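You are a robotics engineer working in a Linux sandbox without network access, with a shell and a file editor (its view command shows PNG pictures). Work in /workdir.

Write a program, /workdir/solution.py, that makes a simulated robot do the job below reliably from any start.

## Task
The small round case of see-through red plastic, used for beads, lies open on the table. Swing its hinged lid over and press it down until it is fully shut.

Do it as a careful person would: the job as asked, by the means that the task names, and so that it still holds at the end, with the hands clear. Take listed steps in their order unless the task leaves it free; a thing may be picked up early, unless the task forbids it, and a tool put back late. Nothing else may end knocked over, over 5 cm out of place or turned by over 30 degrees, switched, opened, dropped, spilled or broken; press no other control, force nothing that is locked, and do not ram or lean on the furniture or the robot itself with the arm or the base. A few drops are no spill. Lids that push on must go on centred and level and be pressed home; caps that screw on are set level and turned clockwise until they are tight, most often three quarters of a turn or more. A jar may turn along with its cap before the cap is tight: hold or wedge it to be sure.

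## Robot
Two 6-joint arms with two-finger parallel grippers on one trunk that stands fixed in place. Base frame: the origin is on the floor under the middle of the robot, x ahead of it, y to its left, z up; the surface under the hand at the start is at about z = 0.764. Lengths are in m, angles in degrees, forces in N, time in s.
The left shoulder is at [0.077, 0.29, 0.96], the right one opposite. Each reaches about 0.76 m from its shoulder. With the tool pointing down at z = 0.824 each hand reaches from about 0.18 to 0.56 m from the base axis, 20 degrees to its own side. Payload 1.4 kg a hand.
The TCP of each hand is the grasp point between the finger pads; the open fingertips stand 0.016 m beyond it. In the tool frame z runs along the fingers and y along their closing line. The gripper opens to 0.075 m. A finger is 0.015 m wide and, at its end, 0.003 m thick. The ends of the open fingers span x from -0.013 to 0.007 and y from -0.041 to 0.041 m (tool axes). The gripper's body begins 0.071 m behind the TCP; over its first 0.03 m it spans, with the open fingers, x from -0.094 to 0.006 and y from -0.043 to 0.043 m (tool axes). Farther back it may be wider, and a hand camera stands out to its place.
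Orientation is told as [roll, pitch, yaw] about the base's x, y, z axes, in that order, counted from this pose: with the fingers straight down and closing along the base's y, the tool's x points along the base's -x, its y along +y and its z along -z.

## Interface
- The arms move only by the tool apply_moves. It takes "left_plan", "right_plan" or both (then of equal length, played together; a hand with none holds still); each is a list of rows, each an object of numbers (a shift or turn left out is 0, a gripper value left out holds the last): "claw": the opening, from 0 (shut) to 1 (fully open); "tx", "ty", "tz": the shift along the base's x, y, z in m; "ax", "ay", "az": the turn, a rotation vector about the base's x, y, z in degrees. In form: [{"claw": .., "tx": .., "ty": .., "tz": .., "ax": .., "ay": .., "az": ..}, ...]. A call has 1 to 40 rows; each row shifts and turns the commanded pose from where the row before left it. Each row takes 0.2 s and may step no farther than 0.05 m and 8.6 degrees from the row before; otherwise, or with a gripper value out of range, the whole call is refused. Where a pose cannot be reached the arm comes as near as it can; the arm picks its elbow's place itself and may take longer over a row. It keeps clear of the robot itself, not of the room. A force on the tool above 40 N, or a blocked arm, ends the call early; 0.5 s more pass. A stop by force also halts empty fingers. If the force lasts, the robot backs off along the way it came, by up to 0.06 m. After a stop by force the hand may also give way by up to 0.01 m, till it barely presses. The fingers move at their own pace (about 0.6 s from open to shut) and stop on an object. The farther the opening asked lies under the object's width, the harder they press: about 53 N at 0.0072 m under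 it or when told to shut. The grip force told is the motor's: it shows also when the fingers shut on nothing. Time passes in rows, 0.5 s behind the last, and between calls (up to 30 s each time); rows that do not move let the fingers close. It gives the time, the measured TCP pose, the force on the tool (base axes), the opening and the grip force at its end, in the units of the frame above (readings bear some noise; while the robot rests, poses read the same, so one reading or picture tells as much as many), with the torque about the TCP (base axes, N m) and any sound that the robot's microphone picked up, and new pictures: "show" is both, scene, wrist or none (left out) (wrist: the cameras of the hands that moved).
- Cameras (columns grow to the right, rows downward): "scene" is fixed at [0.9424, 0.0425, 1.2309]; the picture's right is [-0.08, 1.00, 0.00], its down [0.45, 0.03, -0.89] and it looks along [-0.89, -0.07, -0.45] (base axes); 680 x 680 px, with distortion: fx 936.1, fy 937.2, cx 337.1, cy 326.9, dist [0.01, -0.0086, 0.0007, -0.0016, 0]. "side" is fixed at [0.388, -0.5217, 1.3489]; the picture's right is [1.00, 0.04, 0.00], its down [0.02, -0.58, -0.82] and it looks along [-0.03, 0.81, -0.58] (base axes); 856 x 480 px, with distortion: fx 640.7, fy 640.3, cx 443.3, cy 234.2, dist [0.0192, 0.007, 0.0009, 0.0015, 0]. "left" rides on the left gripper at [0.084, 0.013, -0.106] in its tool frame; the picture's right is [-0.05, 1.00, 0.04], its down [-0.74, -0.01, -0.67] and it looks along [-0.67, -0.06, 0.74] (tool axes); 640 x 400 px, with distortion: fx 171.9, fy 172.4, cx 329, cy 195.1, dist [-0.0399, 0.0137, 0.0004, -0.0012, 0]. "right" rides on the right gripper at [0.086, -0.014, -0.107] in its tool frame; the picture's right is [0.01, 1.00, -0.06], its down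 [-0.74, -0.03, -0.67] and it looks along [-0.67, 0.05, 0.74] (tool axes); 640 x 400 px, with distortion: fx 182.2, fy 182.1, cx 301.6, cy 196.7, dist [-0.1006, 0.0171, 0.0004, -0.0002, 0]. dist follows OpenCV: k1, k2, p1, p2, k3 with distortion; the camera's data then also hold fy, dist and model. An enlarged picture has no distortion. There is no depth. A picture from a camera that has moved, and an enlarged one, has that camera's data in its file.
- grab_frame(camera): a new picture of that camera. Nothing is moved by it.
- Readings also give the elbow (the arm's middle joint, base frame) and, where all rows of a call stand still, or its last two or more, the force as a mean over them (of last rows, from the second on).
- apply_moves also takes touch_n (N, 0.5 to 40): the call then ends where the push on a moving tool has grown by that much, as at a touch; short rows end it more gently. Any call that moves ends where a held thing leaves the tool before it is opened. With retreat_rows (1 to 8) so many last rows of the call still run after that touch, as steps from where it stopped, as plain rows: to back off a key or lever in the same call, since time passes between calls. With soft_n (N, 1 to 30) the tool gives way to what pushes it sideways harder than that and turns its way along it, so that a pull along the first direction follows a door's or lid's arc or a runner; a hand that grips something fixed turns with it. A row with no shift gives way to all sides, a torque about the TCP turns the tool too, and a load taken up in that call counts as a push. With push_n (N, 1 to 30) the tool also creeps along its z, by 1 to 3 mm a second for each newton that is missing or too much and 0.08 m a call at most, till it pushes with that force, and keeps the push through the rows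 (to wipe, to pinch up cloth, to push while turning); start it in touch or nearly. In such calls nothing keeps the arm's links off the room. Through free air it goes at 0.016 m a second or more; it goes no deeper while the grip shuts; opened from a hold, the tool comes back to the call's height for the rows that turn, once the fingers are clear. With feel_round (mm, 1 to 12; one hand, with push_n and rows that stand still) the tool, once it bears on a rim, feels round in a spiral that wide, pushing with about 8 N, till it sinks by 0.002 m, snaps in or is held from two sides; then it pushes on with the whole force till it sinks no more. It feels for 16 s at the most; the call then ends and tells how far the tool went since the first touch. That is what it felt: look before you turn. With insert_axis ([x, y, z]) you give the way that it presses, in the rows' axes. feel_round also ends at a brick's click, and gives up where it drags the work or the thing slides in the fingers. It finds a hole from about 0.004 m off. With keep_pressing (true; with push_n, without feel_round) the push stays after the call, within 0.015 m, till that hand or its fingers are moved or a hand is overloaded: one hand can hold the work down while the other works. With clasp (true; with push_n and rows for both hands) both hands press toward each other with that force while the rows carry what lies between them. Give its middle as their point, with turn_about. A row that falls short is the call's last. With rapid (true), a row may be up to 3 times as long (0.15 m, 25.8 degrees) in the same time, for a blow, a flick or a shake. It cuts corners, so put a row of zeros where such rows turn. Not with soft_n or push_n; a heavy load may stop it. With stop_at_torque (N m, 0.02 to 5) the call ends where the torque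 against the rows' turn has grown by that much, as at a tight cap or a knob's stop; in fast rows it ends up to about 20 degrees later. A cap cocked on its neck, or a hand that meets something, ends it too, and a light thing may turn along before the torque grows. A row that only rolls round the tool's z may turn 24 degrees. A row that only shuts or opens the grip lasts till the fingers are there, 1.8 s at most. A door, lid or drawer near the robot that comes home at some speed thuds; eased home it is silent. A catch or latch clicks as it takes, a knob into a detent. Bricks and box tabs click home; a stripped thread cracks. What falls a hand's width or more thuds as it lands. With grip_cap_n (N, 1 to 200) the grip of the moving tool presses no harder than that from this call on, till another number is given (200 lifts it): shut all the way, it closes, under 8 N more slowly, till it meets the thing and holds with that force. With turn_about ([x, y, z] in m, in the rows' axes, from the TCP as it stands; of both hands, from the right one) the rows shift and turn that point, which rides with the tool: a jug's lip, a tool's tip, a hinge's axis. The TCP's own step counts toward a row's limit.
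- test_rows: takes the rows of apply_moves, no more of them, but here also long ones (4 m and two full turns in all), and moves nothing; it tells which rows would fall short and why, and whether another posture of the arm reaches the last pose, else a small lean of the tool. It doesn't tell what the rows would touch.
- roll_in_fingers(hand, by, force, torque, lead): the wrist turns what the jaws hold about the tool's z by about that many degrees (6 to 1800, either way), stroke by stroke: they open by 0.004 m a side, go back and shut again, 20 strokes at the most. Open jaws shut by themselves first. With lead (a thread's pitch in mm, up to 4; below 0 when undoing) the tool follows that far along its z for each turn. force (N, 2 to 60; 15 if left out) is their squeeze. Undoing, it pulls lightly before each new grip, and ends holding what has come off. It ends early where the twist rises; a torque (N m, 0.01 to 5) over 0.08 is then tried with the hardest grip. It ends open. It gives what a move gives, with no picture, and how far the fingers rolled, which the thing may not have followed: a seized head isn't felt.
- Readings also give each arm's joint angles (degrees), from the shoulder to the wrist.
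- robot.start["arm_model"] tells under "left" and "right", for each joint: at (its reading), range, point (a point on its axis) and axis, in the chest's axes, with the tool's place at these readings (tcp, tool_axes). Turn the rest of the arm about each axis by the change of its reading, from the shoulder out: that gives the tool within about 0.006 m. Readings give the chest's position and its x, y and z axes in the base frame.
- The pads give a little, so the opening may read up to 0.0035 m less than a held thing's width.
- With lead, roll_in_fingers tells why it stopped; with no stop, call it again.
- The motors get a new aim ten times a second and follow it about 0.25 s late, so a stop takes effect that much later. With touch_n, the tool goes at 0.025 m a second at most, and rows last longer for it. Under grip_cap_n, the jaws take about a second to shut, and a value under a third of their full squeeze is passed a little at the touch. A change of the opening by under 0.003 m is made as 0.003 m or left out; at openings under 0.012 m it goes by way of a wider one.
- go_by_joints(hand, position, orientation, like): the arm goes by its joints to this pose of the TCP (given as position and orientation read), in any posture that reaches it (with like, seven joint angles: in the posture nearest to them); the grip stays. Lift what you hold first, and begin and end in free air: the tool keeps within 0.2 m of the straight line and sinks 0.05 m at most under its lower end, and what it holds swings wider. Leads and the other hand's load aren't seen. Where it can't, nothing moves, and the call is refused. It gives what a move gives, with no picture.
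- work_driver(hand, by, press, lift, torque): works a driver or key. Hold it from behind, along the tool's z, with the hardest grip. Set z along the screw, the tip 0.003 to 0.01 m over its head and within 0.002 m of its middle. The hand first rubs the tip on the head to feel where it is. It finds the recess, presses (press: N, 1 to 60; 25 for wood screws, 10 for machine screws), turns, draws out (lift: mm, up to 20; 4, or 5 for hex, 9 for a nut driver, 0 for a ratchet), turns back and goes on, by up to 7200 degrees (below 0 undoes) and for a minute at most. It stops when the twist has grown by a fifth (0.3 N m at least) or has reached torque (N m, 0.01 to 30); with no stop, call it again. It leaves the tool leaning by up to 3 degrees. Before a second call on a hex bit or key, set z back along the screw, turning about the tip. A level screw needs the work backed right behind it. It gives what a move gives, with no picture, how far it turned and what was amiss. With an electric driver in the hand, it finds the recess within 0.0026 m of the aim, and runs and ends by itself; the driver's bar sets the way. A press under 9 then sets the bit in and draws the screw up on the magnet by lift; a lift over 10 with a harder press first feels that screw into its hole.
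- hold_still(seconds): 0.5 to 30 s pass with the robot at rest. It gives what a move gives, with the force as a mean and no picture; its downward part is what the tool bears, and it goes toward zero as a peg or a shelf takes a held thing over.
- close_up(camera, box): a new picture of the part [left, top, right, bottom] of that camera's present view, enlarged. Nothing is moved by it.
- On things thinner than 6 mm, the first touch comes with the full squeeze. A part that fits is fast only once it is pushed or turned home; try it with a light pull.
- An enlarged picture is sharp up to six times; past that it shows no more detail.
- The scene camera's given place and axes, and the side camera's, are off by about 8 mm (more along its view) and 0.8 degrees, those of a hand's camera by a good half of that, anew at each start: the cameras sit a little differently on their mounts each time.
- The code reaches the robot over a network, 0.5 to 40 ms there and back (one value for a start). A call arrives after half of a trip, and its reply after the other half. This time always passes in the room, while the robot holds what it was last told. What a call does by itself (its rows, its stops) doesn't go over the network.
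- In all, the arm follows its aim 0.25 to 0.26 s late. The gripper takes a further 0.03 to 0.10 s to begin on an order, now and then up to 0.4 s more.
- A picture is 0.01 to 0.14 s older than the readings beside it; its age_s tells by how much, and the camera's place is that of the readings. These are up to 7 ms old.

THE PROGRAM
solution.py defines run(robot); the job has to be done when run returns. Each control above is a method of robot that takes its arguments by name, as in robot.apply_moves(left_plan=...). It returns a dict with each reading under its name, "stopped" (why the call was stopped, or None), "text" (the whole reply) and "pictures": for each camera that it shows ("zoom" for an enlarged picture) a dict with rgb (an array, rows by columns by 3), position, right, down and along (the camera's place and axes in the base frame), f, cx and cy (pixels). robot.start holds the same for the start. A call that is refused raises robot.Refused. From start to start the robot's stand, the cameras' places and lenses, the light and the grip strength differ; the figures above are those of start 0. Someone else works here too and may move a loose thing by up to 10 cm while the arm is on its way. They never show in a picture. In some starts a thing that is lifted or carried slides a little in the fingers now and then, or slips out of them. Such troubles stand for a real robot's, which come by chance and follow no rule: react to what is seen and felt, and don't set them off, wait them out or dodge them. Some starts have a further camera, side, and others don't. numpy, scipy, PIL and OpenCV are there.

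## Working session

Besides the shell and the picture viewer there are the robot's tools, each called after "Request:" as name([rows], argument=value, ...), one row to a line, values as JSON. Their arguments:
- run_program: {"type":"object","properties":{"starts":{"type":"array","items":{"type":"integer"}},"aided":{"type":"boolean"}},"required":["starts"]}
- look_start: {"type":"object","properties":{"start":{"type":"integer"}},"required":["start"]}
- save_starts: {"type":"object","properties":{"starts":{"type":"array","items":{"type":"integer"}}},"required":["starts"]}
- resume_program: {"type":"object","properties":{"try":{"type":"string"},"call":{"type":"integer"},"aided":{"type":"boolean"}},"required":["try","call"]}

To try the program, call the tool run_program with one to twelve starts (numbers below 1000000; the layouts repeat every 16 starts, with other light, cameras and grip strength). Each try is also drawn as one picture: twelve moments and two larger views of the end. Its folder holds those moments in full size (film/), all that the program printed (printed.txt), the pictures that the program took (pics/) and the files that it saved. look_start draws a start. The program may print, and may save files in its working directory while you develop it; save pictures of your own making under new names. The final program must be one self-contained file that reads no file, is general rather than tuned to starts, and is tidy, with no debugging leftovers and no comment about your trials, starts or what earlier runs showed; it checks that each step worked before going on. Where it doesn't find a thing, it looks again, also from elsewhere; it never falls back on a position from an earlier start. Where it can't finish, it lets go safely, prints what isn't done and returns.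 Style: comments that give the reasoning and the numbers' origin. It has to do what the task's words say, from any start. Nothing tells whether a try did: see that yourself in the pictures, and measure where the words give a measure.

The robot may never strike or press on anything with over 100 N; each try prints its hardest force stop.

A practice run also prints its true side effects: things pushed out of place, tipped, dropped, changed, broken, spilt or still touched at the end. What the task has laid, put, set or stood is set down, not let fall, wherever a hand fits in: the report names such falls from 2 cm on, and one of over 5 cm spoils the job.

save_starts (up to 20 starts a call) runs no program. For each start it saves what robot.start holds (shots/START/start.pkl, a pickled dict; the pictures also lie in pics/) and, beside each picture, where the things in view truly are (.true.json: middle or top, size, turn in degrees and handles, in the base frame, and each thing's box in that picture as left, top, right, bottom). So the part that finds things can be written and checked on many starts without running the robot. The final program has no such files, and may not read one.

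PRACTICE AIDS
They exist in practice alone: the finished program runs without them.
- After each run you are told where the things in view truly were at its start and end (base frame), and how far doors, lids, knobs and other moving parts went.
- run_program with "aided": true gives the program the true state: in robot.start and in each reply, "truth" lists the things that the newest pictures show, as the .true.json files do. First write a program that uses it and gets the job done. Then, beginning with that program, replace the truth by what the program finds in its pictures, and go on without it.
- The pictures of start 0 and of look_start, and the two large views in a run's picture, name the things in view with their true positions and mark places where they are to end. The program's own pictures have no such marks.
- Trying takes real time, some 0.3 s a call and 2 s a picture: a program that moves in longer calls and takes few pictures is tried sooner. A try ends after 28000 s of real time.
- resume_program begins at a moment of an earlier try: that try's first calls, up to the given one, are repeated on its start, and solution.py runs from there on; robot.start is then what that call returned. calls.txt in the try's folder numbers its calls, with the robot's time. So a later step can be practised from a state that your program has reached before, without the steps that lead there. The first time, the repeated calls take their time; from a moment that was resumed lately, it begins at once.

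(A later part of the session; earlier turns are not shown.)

Request:
run_program(starts=[17,26,22,25,18,31], aided=true)

```text
start 17: the program ran to its end; ended at 110 s after 88 calls; force stops 0; side effects: none; picture: runs/007_start17/film.png
truly, at the start (base frame, m): bead case lid middle [0.541, 0.012, 0.864], turned to 130.0 degrees (shut 0.0, open 130.0); round bead case middle [0.541, 0.01, 0.793], turned -89.0 degrees; wooden bead middle [0.541, -0.006, 0.765], turned -79.0 degrees; white paper sheet middle [0.653, 0.172, 0.754], its own corners [[0.506, 0.27, 0.754], [0.521, 0.055, 0.754], [0.8, 0.074, 0.754], [0.784, 0.29, 0.754]], 100% lying open; teaspoon middle [0.64, 0.032, 0.761], turned 3.0 degrees; sponge middle [0.585, 0.346, 0.77]; white paper strip middle [0.568, -0.364, 0.754], its own corners [[0.512, -0.224, 0.754], [0.498, -0.499, 0.754], [0.623, -0.505, 0.754], [0.637, -0.23, 0.754]], 100% lying open
truly, at the end (base frame, m): bead case lid middle [0.542, -0.014, 0.813], turned to -0.0 degrees (shut 0.0, open 130.0); round bead case middle [0.541, 0.011, 0.793], turned -88.0 degrees; teaspoon middle [0.64, 0.032, 0.761], turned 3.0 degrees; white paper sheet middle [0.653, 0.172, 0.754], its own corners [[0.506, 0.27, 0.754], [0.521, 0.055, 0.754], [0.8, 0.074, 0.754], [0.784, 0.29, 0.754]], 100% lying open; sponge middle [0.585, 0.346, 0.77]; gem bowl middle [0.748, -0.083, 0.793], turned -110.0 degrees; white paper strip middle [0.568, -0.364, 0.754], its own corners [[0.512, -0.224, 0.754], [0.498, -0.499, 0.754], [0.623, -0.505, 0.754], [0.637, -0.23, 0.754]], 100% lying open; paint dish middle [0.87, 0.053, 0.767], turned -112.0 degrees
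truly, parts that move: bead case lid turns from 0 (shut) to 130 (open) degrees: 130 at the start, -0 to 130 on the way, -0 at the end
Setback: the case is no longer where it was seen
Setback: the case is no longer where it was seen
Setback: the case is no longer where it was seen
Setback: stopped in row 1 (right hand): the held thing left the tool; the commanded pose is now the measured one
Setback: the case is no longer where it was seen
Not done: the lid of the bead case was not seen to be shut.

start 26: the program ran to its end; ended at 181 s after 138 calls; force stops 0; side effects: none; picture: runs/007_start26/film.png
truly, at the start (base frame, m): bead case lid middle [0.474, -0.049, 0.871], turned to 125.0 degrees (shut 0.0, open 130.0); round bead case middle [0.474, -0.048, 0.8], turned -93.0 degrees; wooden bead middle [0.474, -0.064, 0.772], turned -83.0 degrees; white paper sheet middle [0.597, 0.106, 0.761], its own corners [[0.457, 0.214, 0.761], [0.458, -0.002, 0.761], [0.737, -0.002, 0.761], [0.736, 0.214, 0.761]], 100% lying open; sponge middle [0.542, 0.32, 0.778]; teaspoon middle [0.575, -0.033, 0.768], turned -1.0 degrees; white paper strip middle [0.476, -0.424, 0.761], its own corners [[0.43, -0.28, 0.761], [0.398, -0.553, 0.761], [0.522, -0.568, 0.761], [0.554, -0.295, 0.761]], 100% lying open; gem bowl middle [0.679, -0.158, 0.801], turned -65.0 degrees; plywood gift tag middle [0.495, 0.434, 0.763], turned -135.0 degrees
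truly, at the end (base frame, m): bead case lid middle [0.48, -0.071, 0.82], turned to -0.0 degrees (shut 0.0, open 130.0); round bead case middle [0.48, -0.046, 0.8], turned -88.0 degrees; teaspoon middle [0.575, -0.033, 0.768], turned -1.0 degrees; gem bowl middle [0.679, -0.158, 0.801], turned -65.0 degrees; sponge middle [0.542, 0.32, 0.778]; white paper sheet middle [0.597, 0.106, 0.761], its own corners [[0.457, 0.214, 0.761], [0.458, -0.002, 0.761], [0.737, -0.002, 0.761], [0.736, 0.214, 0.761]], 100% lying open; plywood gift tag middle [0.495, 0.434, 0.763], turned -135.0 degrees; white paper strip middle [0.476, -0.424, 0.761], its own corners [[0.43, -0.28, 0.761], [0.398, -0.553, 0.761], [0.522, -0.568, 0.761], [0.554, -0.295, 0.761]], 100% lying open; heart print vase middle [0.679, -0.393, 0.834], turned -93.0 degrees; ink pad lid middle [0.508, 0.576, 0.778], turned to -0.0 degrees (shut 0.0, open 180.0); ink pad middle [0.509, 0.576, 0.768], turned -93.0 degrees
truly, parts that move: bead case lid turns from 0 (shut) to 130 (open) degrees: 125 at the start, -0 to 125 on the way, -0 at the end; ink pad lid turns from 0 (shut) to 180 (open) degrees: -0 at the start, -0 to -0 on the way, -0 at the end
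The catch clicked.
Setback: stopped in row 5 (right hand): the held thing left the tool; the commanded pose is now the measured one
No click was heard.
Setback: stopped in row 6 (right hand): the held thing left the tool; the commanded pose is now the measured one
No click was heard.
Setback: stopped in row 7 (right hand): the held thing left the tool; the commanded pose is now the measured one
No click was heard.
Setback: stopped in row 8 (right hand): the held thing left the tool; the commanded pose is now the measured one
No click was heard.
Done: the lid is shut (seen at 0.3 degrees).

start 22: the program ran to its end; ended at 174 s after 129 calls; force stops 0; side effects: none; picture: runs/007_start22/film.png
truly, at the start (base frame, m): bead case lid middle [0.514, -0.025, 0.87], turned to 115.0 degrees (shut 0.0, open 130.0); round bead case middle [0.514, -0.018, 0.8], turned -96.0 degrees; white paper sheet middle [0.645, 0.13, 0.761], its own corners [[0.511, 0.244, 0.761], [0.5, 0.029, 0.761], [0.779, 0.015, 0.761], [0.789, 0.231, 0.761]], 100% lying open; teaspoon middle [0.616, -0.008, 0.768], turned -4.0 degrees; white paper strip middle [0.497, -0.392, 0.761], its own corners [[0.456, -0.247, 0.761], [0.415, -0.519, 0.761], [0.539, -0.537, 0.761], [0.579, -0.265, 0.761]], 100% lying open; sponge middle [0.586, 0.336, 0.777]
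truly, at the end (base frame, m): bead case lid middle [0.516, -0.041, 0.82], turned to -0.0 degrees (shut 0.0, open 130.0); round bead case middle [0.521, -0.016, 0.8], turned -103.0 degrees; teaspoon middle [0.616, -0.008, 0.768], turned -4.0 degrees; gem bowl middle [0.714, -0.117, 0.8], turned -77.0 degrees; white paper sheet middle [0.645, 0.13, 0.761], its own corners [[0.511, 0.244, 0.761], [0.5, 0.029, 0.761], [0.779, 0.015, 0.761], [0.789, 0.231, 0.761]], 100% lying open; sponge middle [0.586, 0.336, 0.777]; plywood gift tag middle [0.54, 0.446, 0.763], turned -124.0 degrees; white paper strip middle [0.497, -0.392, 0.761], its own corners [[0.456, -0.247, 0.761], [0.415, -0.519, 0.761], [0.539, -0.537, 0.761], [0.579, -0.265, 0.761]], 100% lying open; LED tea light middle [0.831, -0.066, 0.779], turned -58.0 degrees
truly, parts that move: bead case lid turns from 0 (shut) to 130 (open) degrees: 115 at the start, -0 to 115 on the way, -0 at the end
Setback: stopped in row 3 (right hand): the held thing left the tool; the commanded pose is now the measured one
No click was heard.
Setback: stopped in row 5 (right hand): the held thing left the tool; the commanded pose is now the measured one
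No click was heard.
Setback: stopped in row 6 (right hand): the held thing left the tool; the commanded pose is now the measured one
No click was heard.
Setback: stopped in row 7 (right hand): the held thing left the tool; the commanded pose is now the measured one
No click was heard.
Setback: stopped in row 6 (right hand): the held thing left the tool; the commanded pose is now the measured one
Not done: the lid of the bead case was not seen to be shut.

start 25: the program ran to its end; ended at 160 s after 127 calls; force stops 0; side effects: bead case was pushed out of place; picture: runs/007_start25/film.png
truly, at the start (base frame, m): bead case lid middle [0.501, 0.043, 0.879], turned to 130.0 degrees (shut 0.0, open 130.0); round bead case middle [0.501, 0.042, 0.808], turned -90.0 degrees; white paper strip middle [0.52, -0.333, 0.769], its own corners [[0.468, -0.192, 0.769], [0.448, -0.466, 0.769], [0.573, -0.475, 0.769], [0.593, -0.201, 0.769]], 100% lying open; white paper sheet middle [0.617, 0.202, 0.769], its own corners [[0.472, 0.303, 0.769], [0.483, 0.087, 0.769], [0.762, 0.101, 0.769], [0.751, 0.316, 0.769]], 100% lying open; teaspoon middle [0.601, 0.062, 0.776], turned 2.0 degrees; sponge middle [0.563, 0.407, 0.785]
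truly, at the end (base frame, m): bead case lid middle [0.491, 0.011, 0.828], turned to -0.0 degrees (shut 0.0, open 130.0); round bead case middle [0.508, 0.03, 0.808], turned -132.0 degrees; teaspoon middle [0.601, 0.062, 0.776], turned 2.0 degrees; white paper sheet middle [0.617, 0.202, 0.769], its own corners [[0.472, 0.303, 0.769], [0.483, 0.087, 0.769], [0.762, 0.101, 0.769], [0.751, 0.316, 0.769]], 100% lying open; white paper strip middle [0.52, -0.333, 0.769], its own corners [[0.468, -0.192, 0.769], [0.448, -0.466, 0.769], [0.573, -0.475, 0.769], [0.593, -0.201, 0.769]], 100% lying open; gem bowl middle [0.721, -0.009, 0.808], turned -90.0 degrees; sponge middle [0.563, 0.407, 0.785]; paint dish middle [0.807, 0.1, 0.782], turned -57.0 degrees; string art plaque middle [0.579, -0.589, 0.927], turned 173.0 degrees; paint brush middle [0.578, -0.502, 0.773], turned 6.0 degrees
truly, parts that move: bead case lid turns from 0 (shut) to 130 (open) degrees: 130 at the start, -0 to 130 on the way, -0 at the end
Setback: stopped in row 3 (left hand): the held thing left the tool; the commanded pose is now the measured one
No click was heard.
Setback: stopped in row 8 (left hand): the held thing left the tool; the commanded pose is now the measured one
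No click was heard.
Setback: stopped in row 11 (left hand): the held thing left the tool; the commanded pose is now the measured one
No click was heard.
Setback: stopped in row 4 (left hand): the held thing left the tool; the commanded pose is now the measured one
No click was heard.
Setback: stopped in row 7 (left hand): the held thing left the tool; the commanded pose is now the measured one
Not done: the lid of the bead case was not seen to be shut.

start 18: the program ran to its end; ended at 169 s after 129 calls; force stops 0; side effects: none; picture: runs/007_start18/film.png
truly, at the start (base frame, m): bead case lid middle [0.542, -0.078, 0.863], turned to 121.1 degrees (shut 0.0, open 130.0); round bead case middle [0.543, -0.075, 0.792], turned -96.0 degrees; white paper strip middle [0.523, -0.45, 0.753], its own corners [[0.486, -0.303, 0.753], [0.438, -0.574, 0.753], [0.561, -0.596, 0.753], [0.609, -0.325, 0.753]], 100% lying open; sponge middle [0.561, 0.259, 0.769]
truly, at the end (base frame, m): bead case lid middle [0.543, -0.097, 0.812], turned to -0.0 degrees (shut 0.0, open 130.0); round bead case middle [0.545, -0.072, 0.792], turned -94.0 degrees; teaspoon middle [0.644, -0.065, 0.76], turned -4.0 degrees; gem bowl middle [0.744, -0.16, 0.792], turned -101.0 degrees; white paper sheet middle [0.674, 0.072, 0.753], its own corners [[0.54, 0.188, 0.753], [0.529, -0.028, 0.753], [0.807, -0.043, 0.753], [0.819, 0.173, 0.753]], 100% lying open; sponge middle [0.561, 0.259, 0.769]; white paper strip middle [0.523, -0.45, 0.753], its own corners [[0.486, -0.303, 0.753], [0.438, -0.574, 0.753], [0.561, -0.596, 0.753], [0.609, -0.325, 0.753]], 100% lying open; plywood gift tag middle [0.598, 0.408, 0.755], turned -50.0 degrees
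truly, parts that move: bead case lid turns from 0 (shut) to 130 (open) degrees: 121.1 at the start, -0 to 121.1 on the way, -0 at the end
Setback: stopped in row 2 (right hand): the held thing left the tool; the commanded pose is now the measured one
Setback: stopped in row 1 (right hand): the held thing left the tool; the commanded pose is now the measured one
No click was heard.
Setback: stopped in row 7 (right hand): the held thing left the tool; the commanded pose is now the measured one
No click was heard.
Setback: stopped in row 8 (right hand): the held thing left the tool; the commanded pose is now the measured one
No click was heard.
Setback: stopped in row 8 (right hand): the held thing left the tool; the commanded pose is now the measured one
Not done: the lid of the bead case was not seen to be shut.

start 31: the program ran to its end; ended at 41 s after 37 calls; force stops 0; side effects: none; picture: runs/007_start31/film.png
truly, at the start (base frame, m): bead case lid middle [0.512, -0.012, 0.875], turned to 130.0 degrees (shut 0.0, open 130.0); round bead case middle [0.512, -0.014, 0.804], turned -92.0 degrees; white paper strip middle [0.519, -0.389, 0.766], its own corners [[0.468, -0.247, 0.766], [0.445, -0.521, 0.766], [0.57, -0.531, 0.766], [0.593, -0.257, 0.766]], 100% lying open; sponge middle [0.542, 0.331, 0.782]; white paper sheet middle [0.632, 0.143, 0.766], its own corners [[0.49, 0.248, 0.766], [0.495, 0.032, 0.766], [0.774, 0.038, 0.766], [0.769, 0.254, 0.766]], 100% lying open; teaspoon middle [0.619, -0.018, 0.772], turned 8.0 degrees
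truly, at the end (base frame, m): bead case lid middle [0.512, -0.012, 0.875], turned to 130.0 degrees (shut 0.0, open 130.0); round bead case middle [0.512, -0.014, 0.804], turned -92.0 degrees; teaspoon middle [0.619, -0.018, 0.772], turned 8.0 degrees; gem bowl middle [0.698, -0.119, 0.805], turned -62.0 degrees; sponge middle [0.542, 0.331, 0.782]; white paper sheet middle [0.632, 0.143, 0.766], its own corners [[0.49, 0.248, 0.766], [0.495, 0.032, 0.766], [0.774, 0.038, 0.766], [0.769, 0.254, 0.766]], 100% lying open; plywood gift tag middle [0.496, 0.469, 0.767], turned -110.0 degrees; white paper strip middle [0.519, -0.389, 0.766], its own corners [[0.468, -0.247, 0.766], [0.445, -0.521, 0.766], [0.57, -0.531, 0.766], [0.593, -0.257, 0.766]], 100% lying open; LED tea light middle [0.806, -0.054, 0.783], turned -121.0 degrees; heart print vase middle [0.713, -0.349, 0.838], turned -83.0 degrees; paint dish middle [0.82, 0.045, 0.779], turned -37.0 degrees
truly, parts that move: bead case lid turns from 0 (shut) to 130 (open) degrees: 130 at the start, 130 to 130 on the way, 130 at the end
Setback: the case is no longer where it was seen
Setback: the case is no longer where it was seen
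Setback: the case is no longer where it was seen
Setback: the case is no longer where it was seen
Setback: the case is no longer where it was seen
Not done: the lid of the bead case was not seen to be shut.
```

```bash
cd /workdir; for d in runs/007*; do echo -n "$d: "; grep PROBE $d/log.txt | sed 's/PROBE//' | tr '\n' '|'; echo; done; tail -n 38 runs/007_start26/log.txt | cut -c1-150
```

```text
runs/007_start17:  h 12 dlid 0 dy -1| h 15 dlid 0 dy -1| h 21 dlid -1 dy -1| h 26 dlid 0 dy -1| h 32 dlid -4 dy 0|
runs/007_start18:  h 13 dlid 0 dy -4| h 17 dlid 0 dy -4| h 23 dlid 0 dy -4| h 28 dlid 0 dy -5| h 33 dlid -12 dy 0|
runs/007_start22:  h 12 dlid 0 dy -5| h 18 dlid 0 dy -5| h 23 dlid 0 dy -4| h 27 dlid -13 dy 0|
runs/007_start25:  h 22 dlid 0 dy -1| h 28 dlid 0 dy -2| h 33 dlid -4 dy 0|
runs/007_start26:  h 15 dlid 0 dy -3| h 20 dlid 0 dy -3| h 25 dlid 0 dy -3| h 30 dlid -5 dy 0|
runs/007_start31: 
sink_to/straddle r 126.3 [481.3 -40.8 858. ] F [1.8 0.8 2.3] gap 0.072 0.0 lid -0.0 piv [0.48, -0.045, 0.839] yaw -85.0 tilt 0  
   look 0.89 hinge [481.8 -38.6 841.6] ang [3.2 0.5 2.1 0.1] tips [ 4.3 -1.3  0.4] lag [2.  1.6 8.1]
sink_to/straddle r 127.7 [479.8 -39.9 838.1] F [0.9 1.1 1.5] gap 0.0721 0.6 lid -0.0 piv [0.481, -0.045, 0.839] yaw -85.0 tilt 1  
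   look 0.96 hinge [482.5 -38.7 841.5] ang [ 4.1  1.4  2.7 -0.1] tips [  2.4  -0.1 -19.3] lag [5.2 1.4 9.4]
bear_down/press_lid r 129.2 [478.3 -40.3 836.7] F [-2.8 -2.4  4. ] gap 0.0721 1.5 lid -0.0 piv [0.48, -0.045, 0.839] yaw -85.0 tilt 0  
bear_down/press_lid r 130.5 [478.2 -40.9 835.1] F [-2.3 -2.7  7.2] gap 0.0725 2.1 lid -0.0 piv [0.48, -0.045, 0.839] yaw -85.0 tilt 0  
bear_down/press_lid r 131.8 [477.1 -40.5 833.4] F [ 0.5 -0.9 11.9] gap 0.0727 4.2 lid -0.0 piv [0.48, -0.045, 0.839] yaw -85.0 tilt 0  
grip/press_lid r 133.0 [476.9 -40.6 833.2] F [-0.5 -0.4 11.1] gap 0.0718 30.0 lid -0.0 piv [0.48, -0.045, 0.839] yaw -85.0 tilt 0  
bear_down/press_lid r 134.9 [475.9 -41.4 831.3] F [-2.1 -1.8 17.4] gap 0.0717 33.6 lid -0.0 piv [0.481, -0.045, 0.839] yaw -85.0 tilt 0  
grip/press_lid r 136.0 [476.1 -41.7 831.4] F [-2.4 -1.4 17.4] gap 0.0711 53.3 lid -0.0 piv [0.481, -0.046, 0.839] yaw -85.0 tilt 0  
bear_down/press_lid r 139.6 [484.3 -41.7 841.2] F [-2.7 -2.6  8.7] gap 0.0653 15.5 lid -0.0 piv [0.487, -0.049, 0.841] yaw -85.0 tilt 5  
bear_down/press_lid r 142.3 [488.6 -39.4 850.6] F [0.2 0.8 0.3] gap 0.064 0.1 lid -0.0 piv [0.48, -0.046, 0.839] yaw -86.0 tilt 1  stopped in row 8 (r
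withdraw r 143.0 [488.6 -39.4 850.5] F [ 0.3 -0.1 -0. ] gap 0.064 0.0 lid -0.0 piv [0.481, -0.046, 0.839] yaw -86.0 tilt 0  
grip/withdraw r 144.3 [488.6 -39.5 850.6] F [1.7 1.4 0.5] gap 0.075 0.0 lid -0.0 piv [0.481, -0.046, 0.839] yaw -86.0 tilt 0  
withdraw r 147.0 [408.  -87.8 979.1] F [3.8 1.9 1.2] gap 0.075 0.0 lid -0.0 piv [0.481, -0.046, 0.839] yaw -86.0 tilt 0  
approach r 151.6 [476.6 -46.8 965.1] F [-7.6 -3.3 -2.1] gap 0.075 0.1 lid -0.0 piv [0.481, -0.046, 0.839] yaw -86.0 tilt 0  
   look 0.86 hinge [488.7 -46.4 840.8] ang [ 4.3  1.7  1.5 -2.1] tips [ -7.1   0.2 108.3] lag [-1.5 -0.3  2.2]
grip/straddle r 152.9 [476.2 -47.3 965. ] F [-5.5 -3.5 -1.9] gap 0.072 0.1 lid -0.0 piv [0.481, -0.046, 0.839] yaw -86.0 tilt 0  
straddle r 154.8 [483.8 -46.4 907.6] F [-0.4  0.8  2. ] gap 0.072 0.0 lid -0.0 piv [0.481, -0.046, 0.839] yaw -86.0 tilt 0  
   look 0.94 hinge [485.3 -44.4 841.4] ang [4.9 1.  0.8 0.2] tips [ 3.2 -0.7 50.2] lag [-0.2  1.3  5.8]
sink_to/straddle r 157.3 [481. -46. 859.] F [2.5 1.6 1.4] gap 0.072 0.0 lid -0.0 piv [0.481, -0.046, 0.839] yaw -86.0 tilt 0  
   look 0.92 hinge [484.2 -42.3 841.5] ang [4.9 0.8 1.1 0.1] tips [ 1.7 -2.2  1.5] lag [0.5 1.2 7.5]
sink_to/straddle r 158.7 [480.8 -43.  838.7] F [0.4 0.6 2.6] gap 0.072 0.1 lid -0.0 piv [0.481, -0.046, 0.839] yaw -86.0 tilt 0  
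   look 0.93 hinge [483.  -41.4 841.5] ang [ 6.7  0.9  2.  -0.4] tips [  2.8  -0.1 -18.7] lag [2.1 2.2 9.5]
bear_down/press_lid r 160.4 [480.4 -42.7 837.2] F [1.8 2.1 4.2] gap 0.0721 1.5 lid -0.0 piv [0.481, -0.046, 0.839] yaw -86.0 tilt 0  
bear_down/press_lid r 162.0 [479.7 -43.1 834.7] F [-3.  -2.4  7.7] gap 0.0726 3.4 lid -0.0 piv [0.481, -0.046, 0.839] yaw -86.0 tilt 0  
bear_down/press_lid r 163.5 [478.4 -43.2 833.4] F [ 0.9  0.4 11.6] gap 0.0727 3.9 lid -0.0 piv [0.481, -0.046, 0.839] yaw -86.0 tilt 0  
grip/press_lid r 164.8 [478.3 -43.5 833. ] F [-1.5 -0.9 11.4] gap 0.0721 30.0 lid -0.0 piv [0.481, -0.046, 0.839] yaw -86.0 tilt 0  
bear_down/press_lid r 166.7 [476.7 -42.5 831.6] F [ 0.2 -0.5 17.7] gap 0.072 29.8 lid -0.0 piv [0.481, -0.046, 0.839] yaw -86.0 tilt 0  
grip/press_lid r 167.9 [477.5 -43.7 831.3] F [ 0.5  0.9 17.7] gap 0.0714 53.4 lid -0.0 piv [0.481, -0.046, 0.839] yaw -86.0 tilt 0  
bear_down/press_lid r 171.0 [484.1 -44.2 840. ] F [-0.8 -0.9  8.8] gap 0.0673 24.2 lid -0.0 piv [0.486, -0.051, 0.841] yaw -86.0 tilt 5  
bear_down/press_lid r 173.1 [488.6 -43.5 844.6] F [2.3 0.7 3. ] gap 0.0646 8.8 lid -0.0 piv [0.492, -0.054, 0.841] yaw -87.0 tilt 9  
grip/press_lid r 174.2 [486.8 -42.3 844.1] F [1.9 0.8 0.8] gap 0.0747 0.1 lid -0.0 piv [0.48, -0.045, 0.839] yaw -90.0 tilt 0  
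press_lid r 176.1 [485.4 -44.6 882.7] F [-0.1  0.8 -1.4] gap 0.0747 0.2 lid -0.0 piv [0.48, -0.046, 0.839] yaw -88.0 tilt 0  
   look 0.94 hinge [483.  -42.2 842.1] ang [ 4.9  0.8 -1.7  0.3] tips [ 7.2 -1.2 24.6] lag [ -2.   -2.5 -11.6]
withdraw r 177.2 [485.5 -44.5 882.4] F [3.3 2.5 0.3] gap 0.0747 0.1 lid -0.0 piv [0.48, -0.046, 0.839] yaw -88.0 tilt 0  
grip/withdraw r 178.3 [485.4 -44.4 882.2] F [ 0.1  0.2 -0. ] gap 0.0747 0.1 lid -0.0 piv [0.48, -0.046, 0.839] yaw -88.0 tilt 0  
withdraw r 180.8 [405.7 -93.1 979.8] F [6.8 4.7 2.2] gap 0.0747 0.1 lid -0.0 piv [0.48, -0.046, 0.839] yaw -88.0 tilt 0  
```

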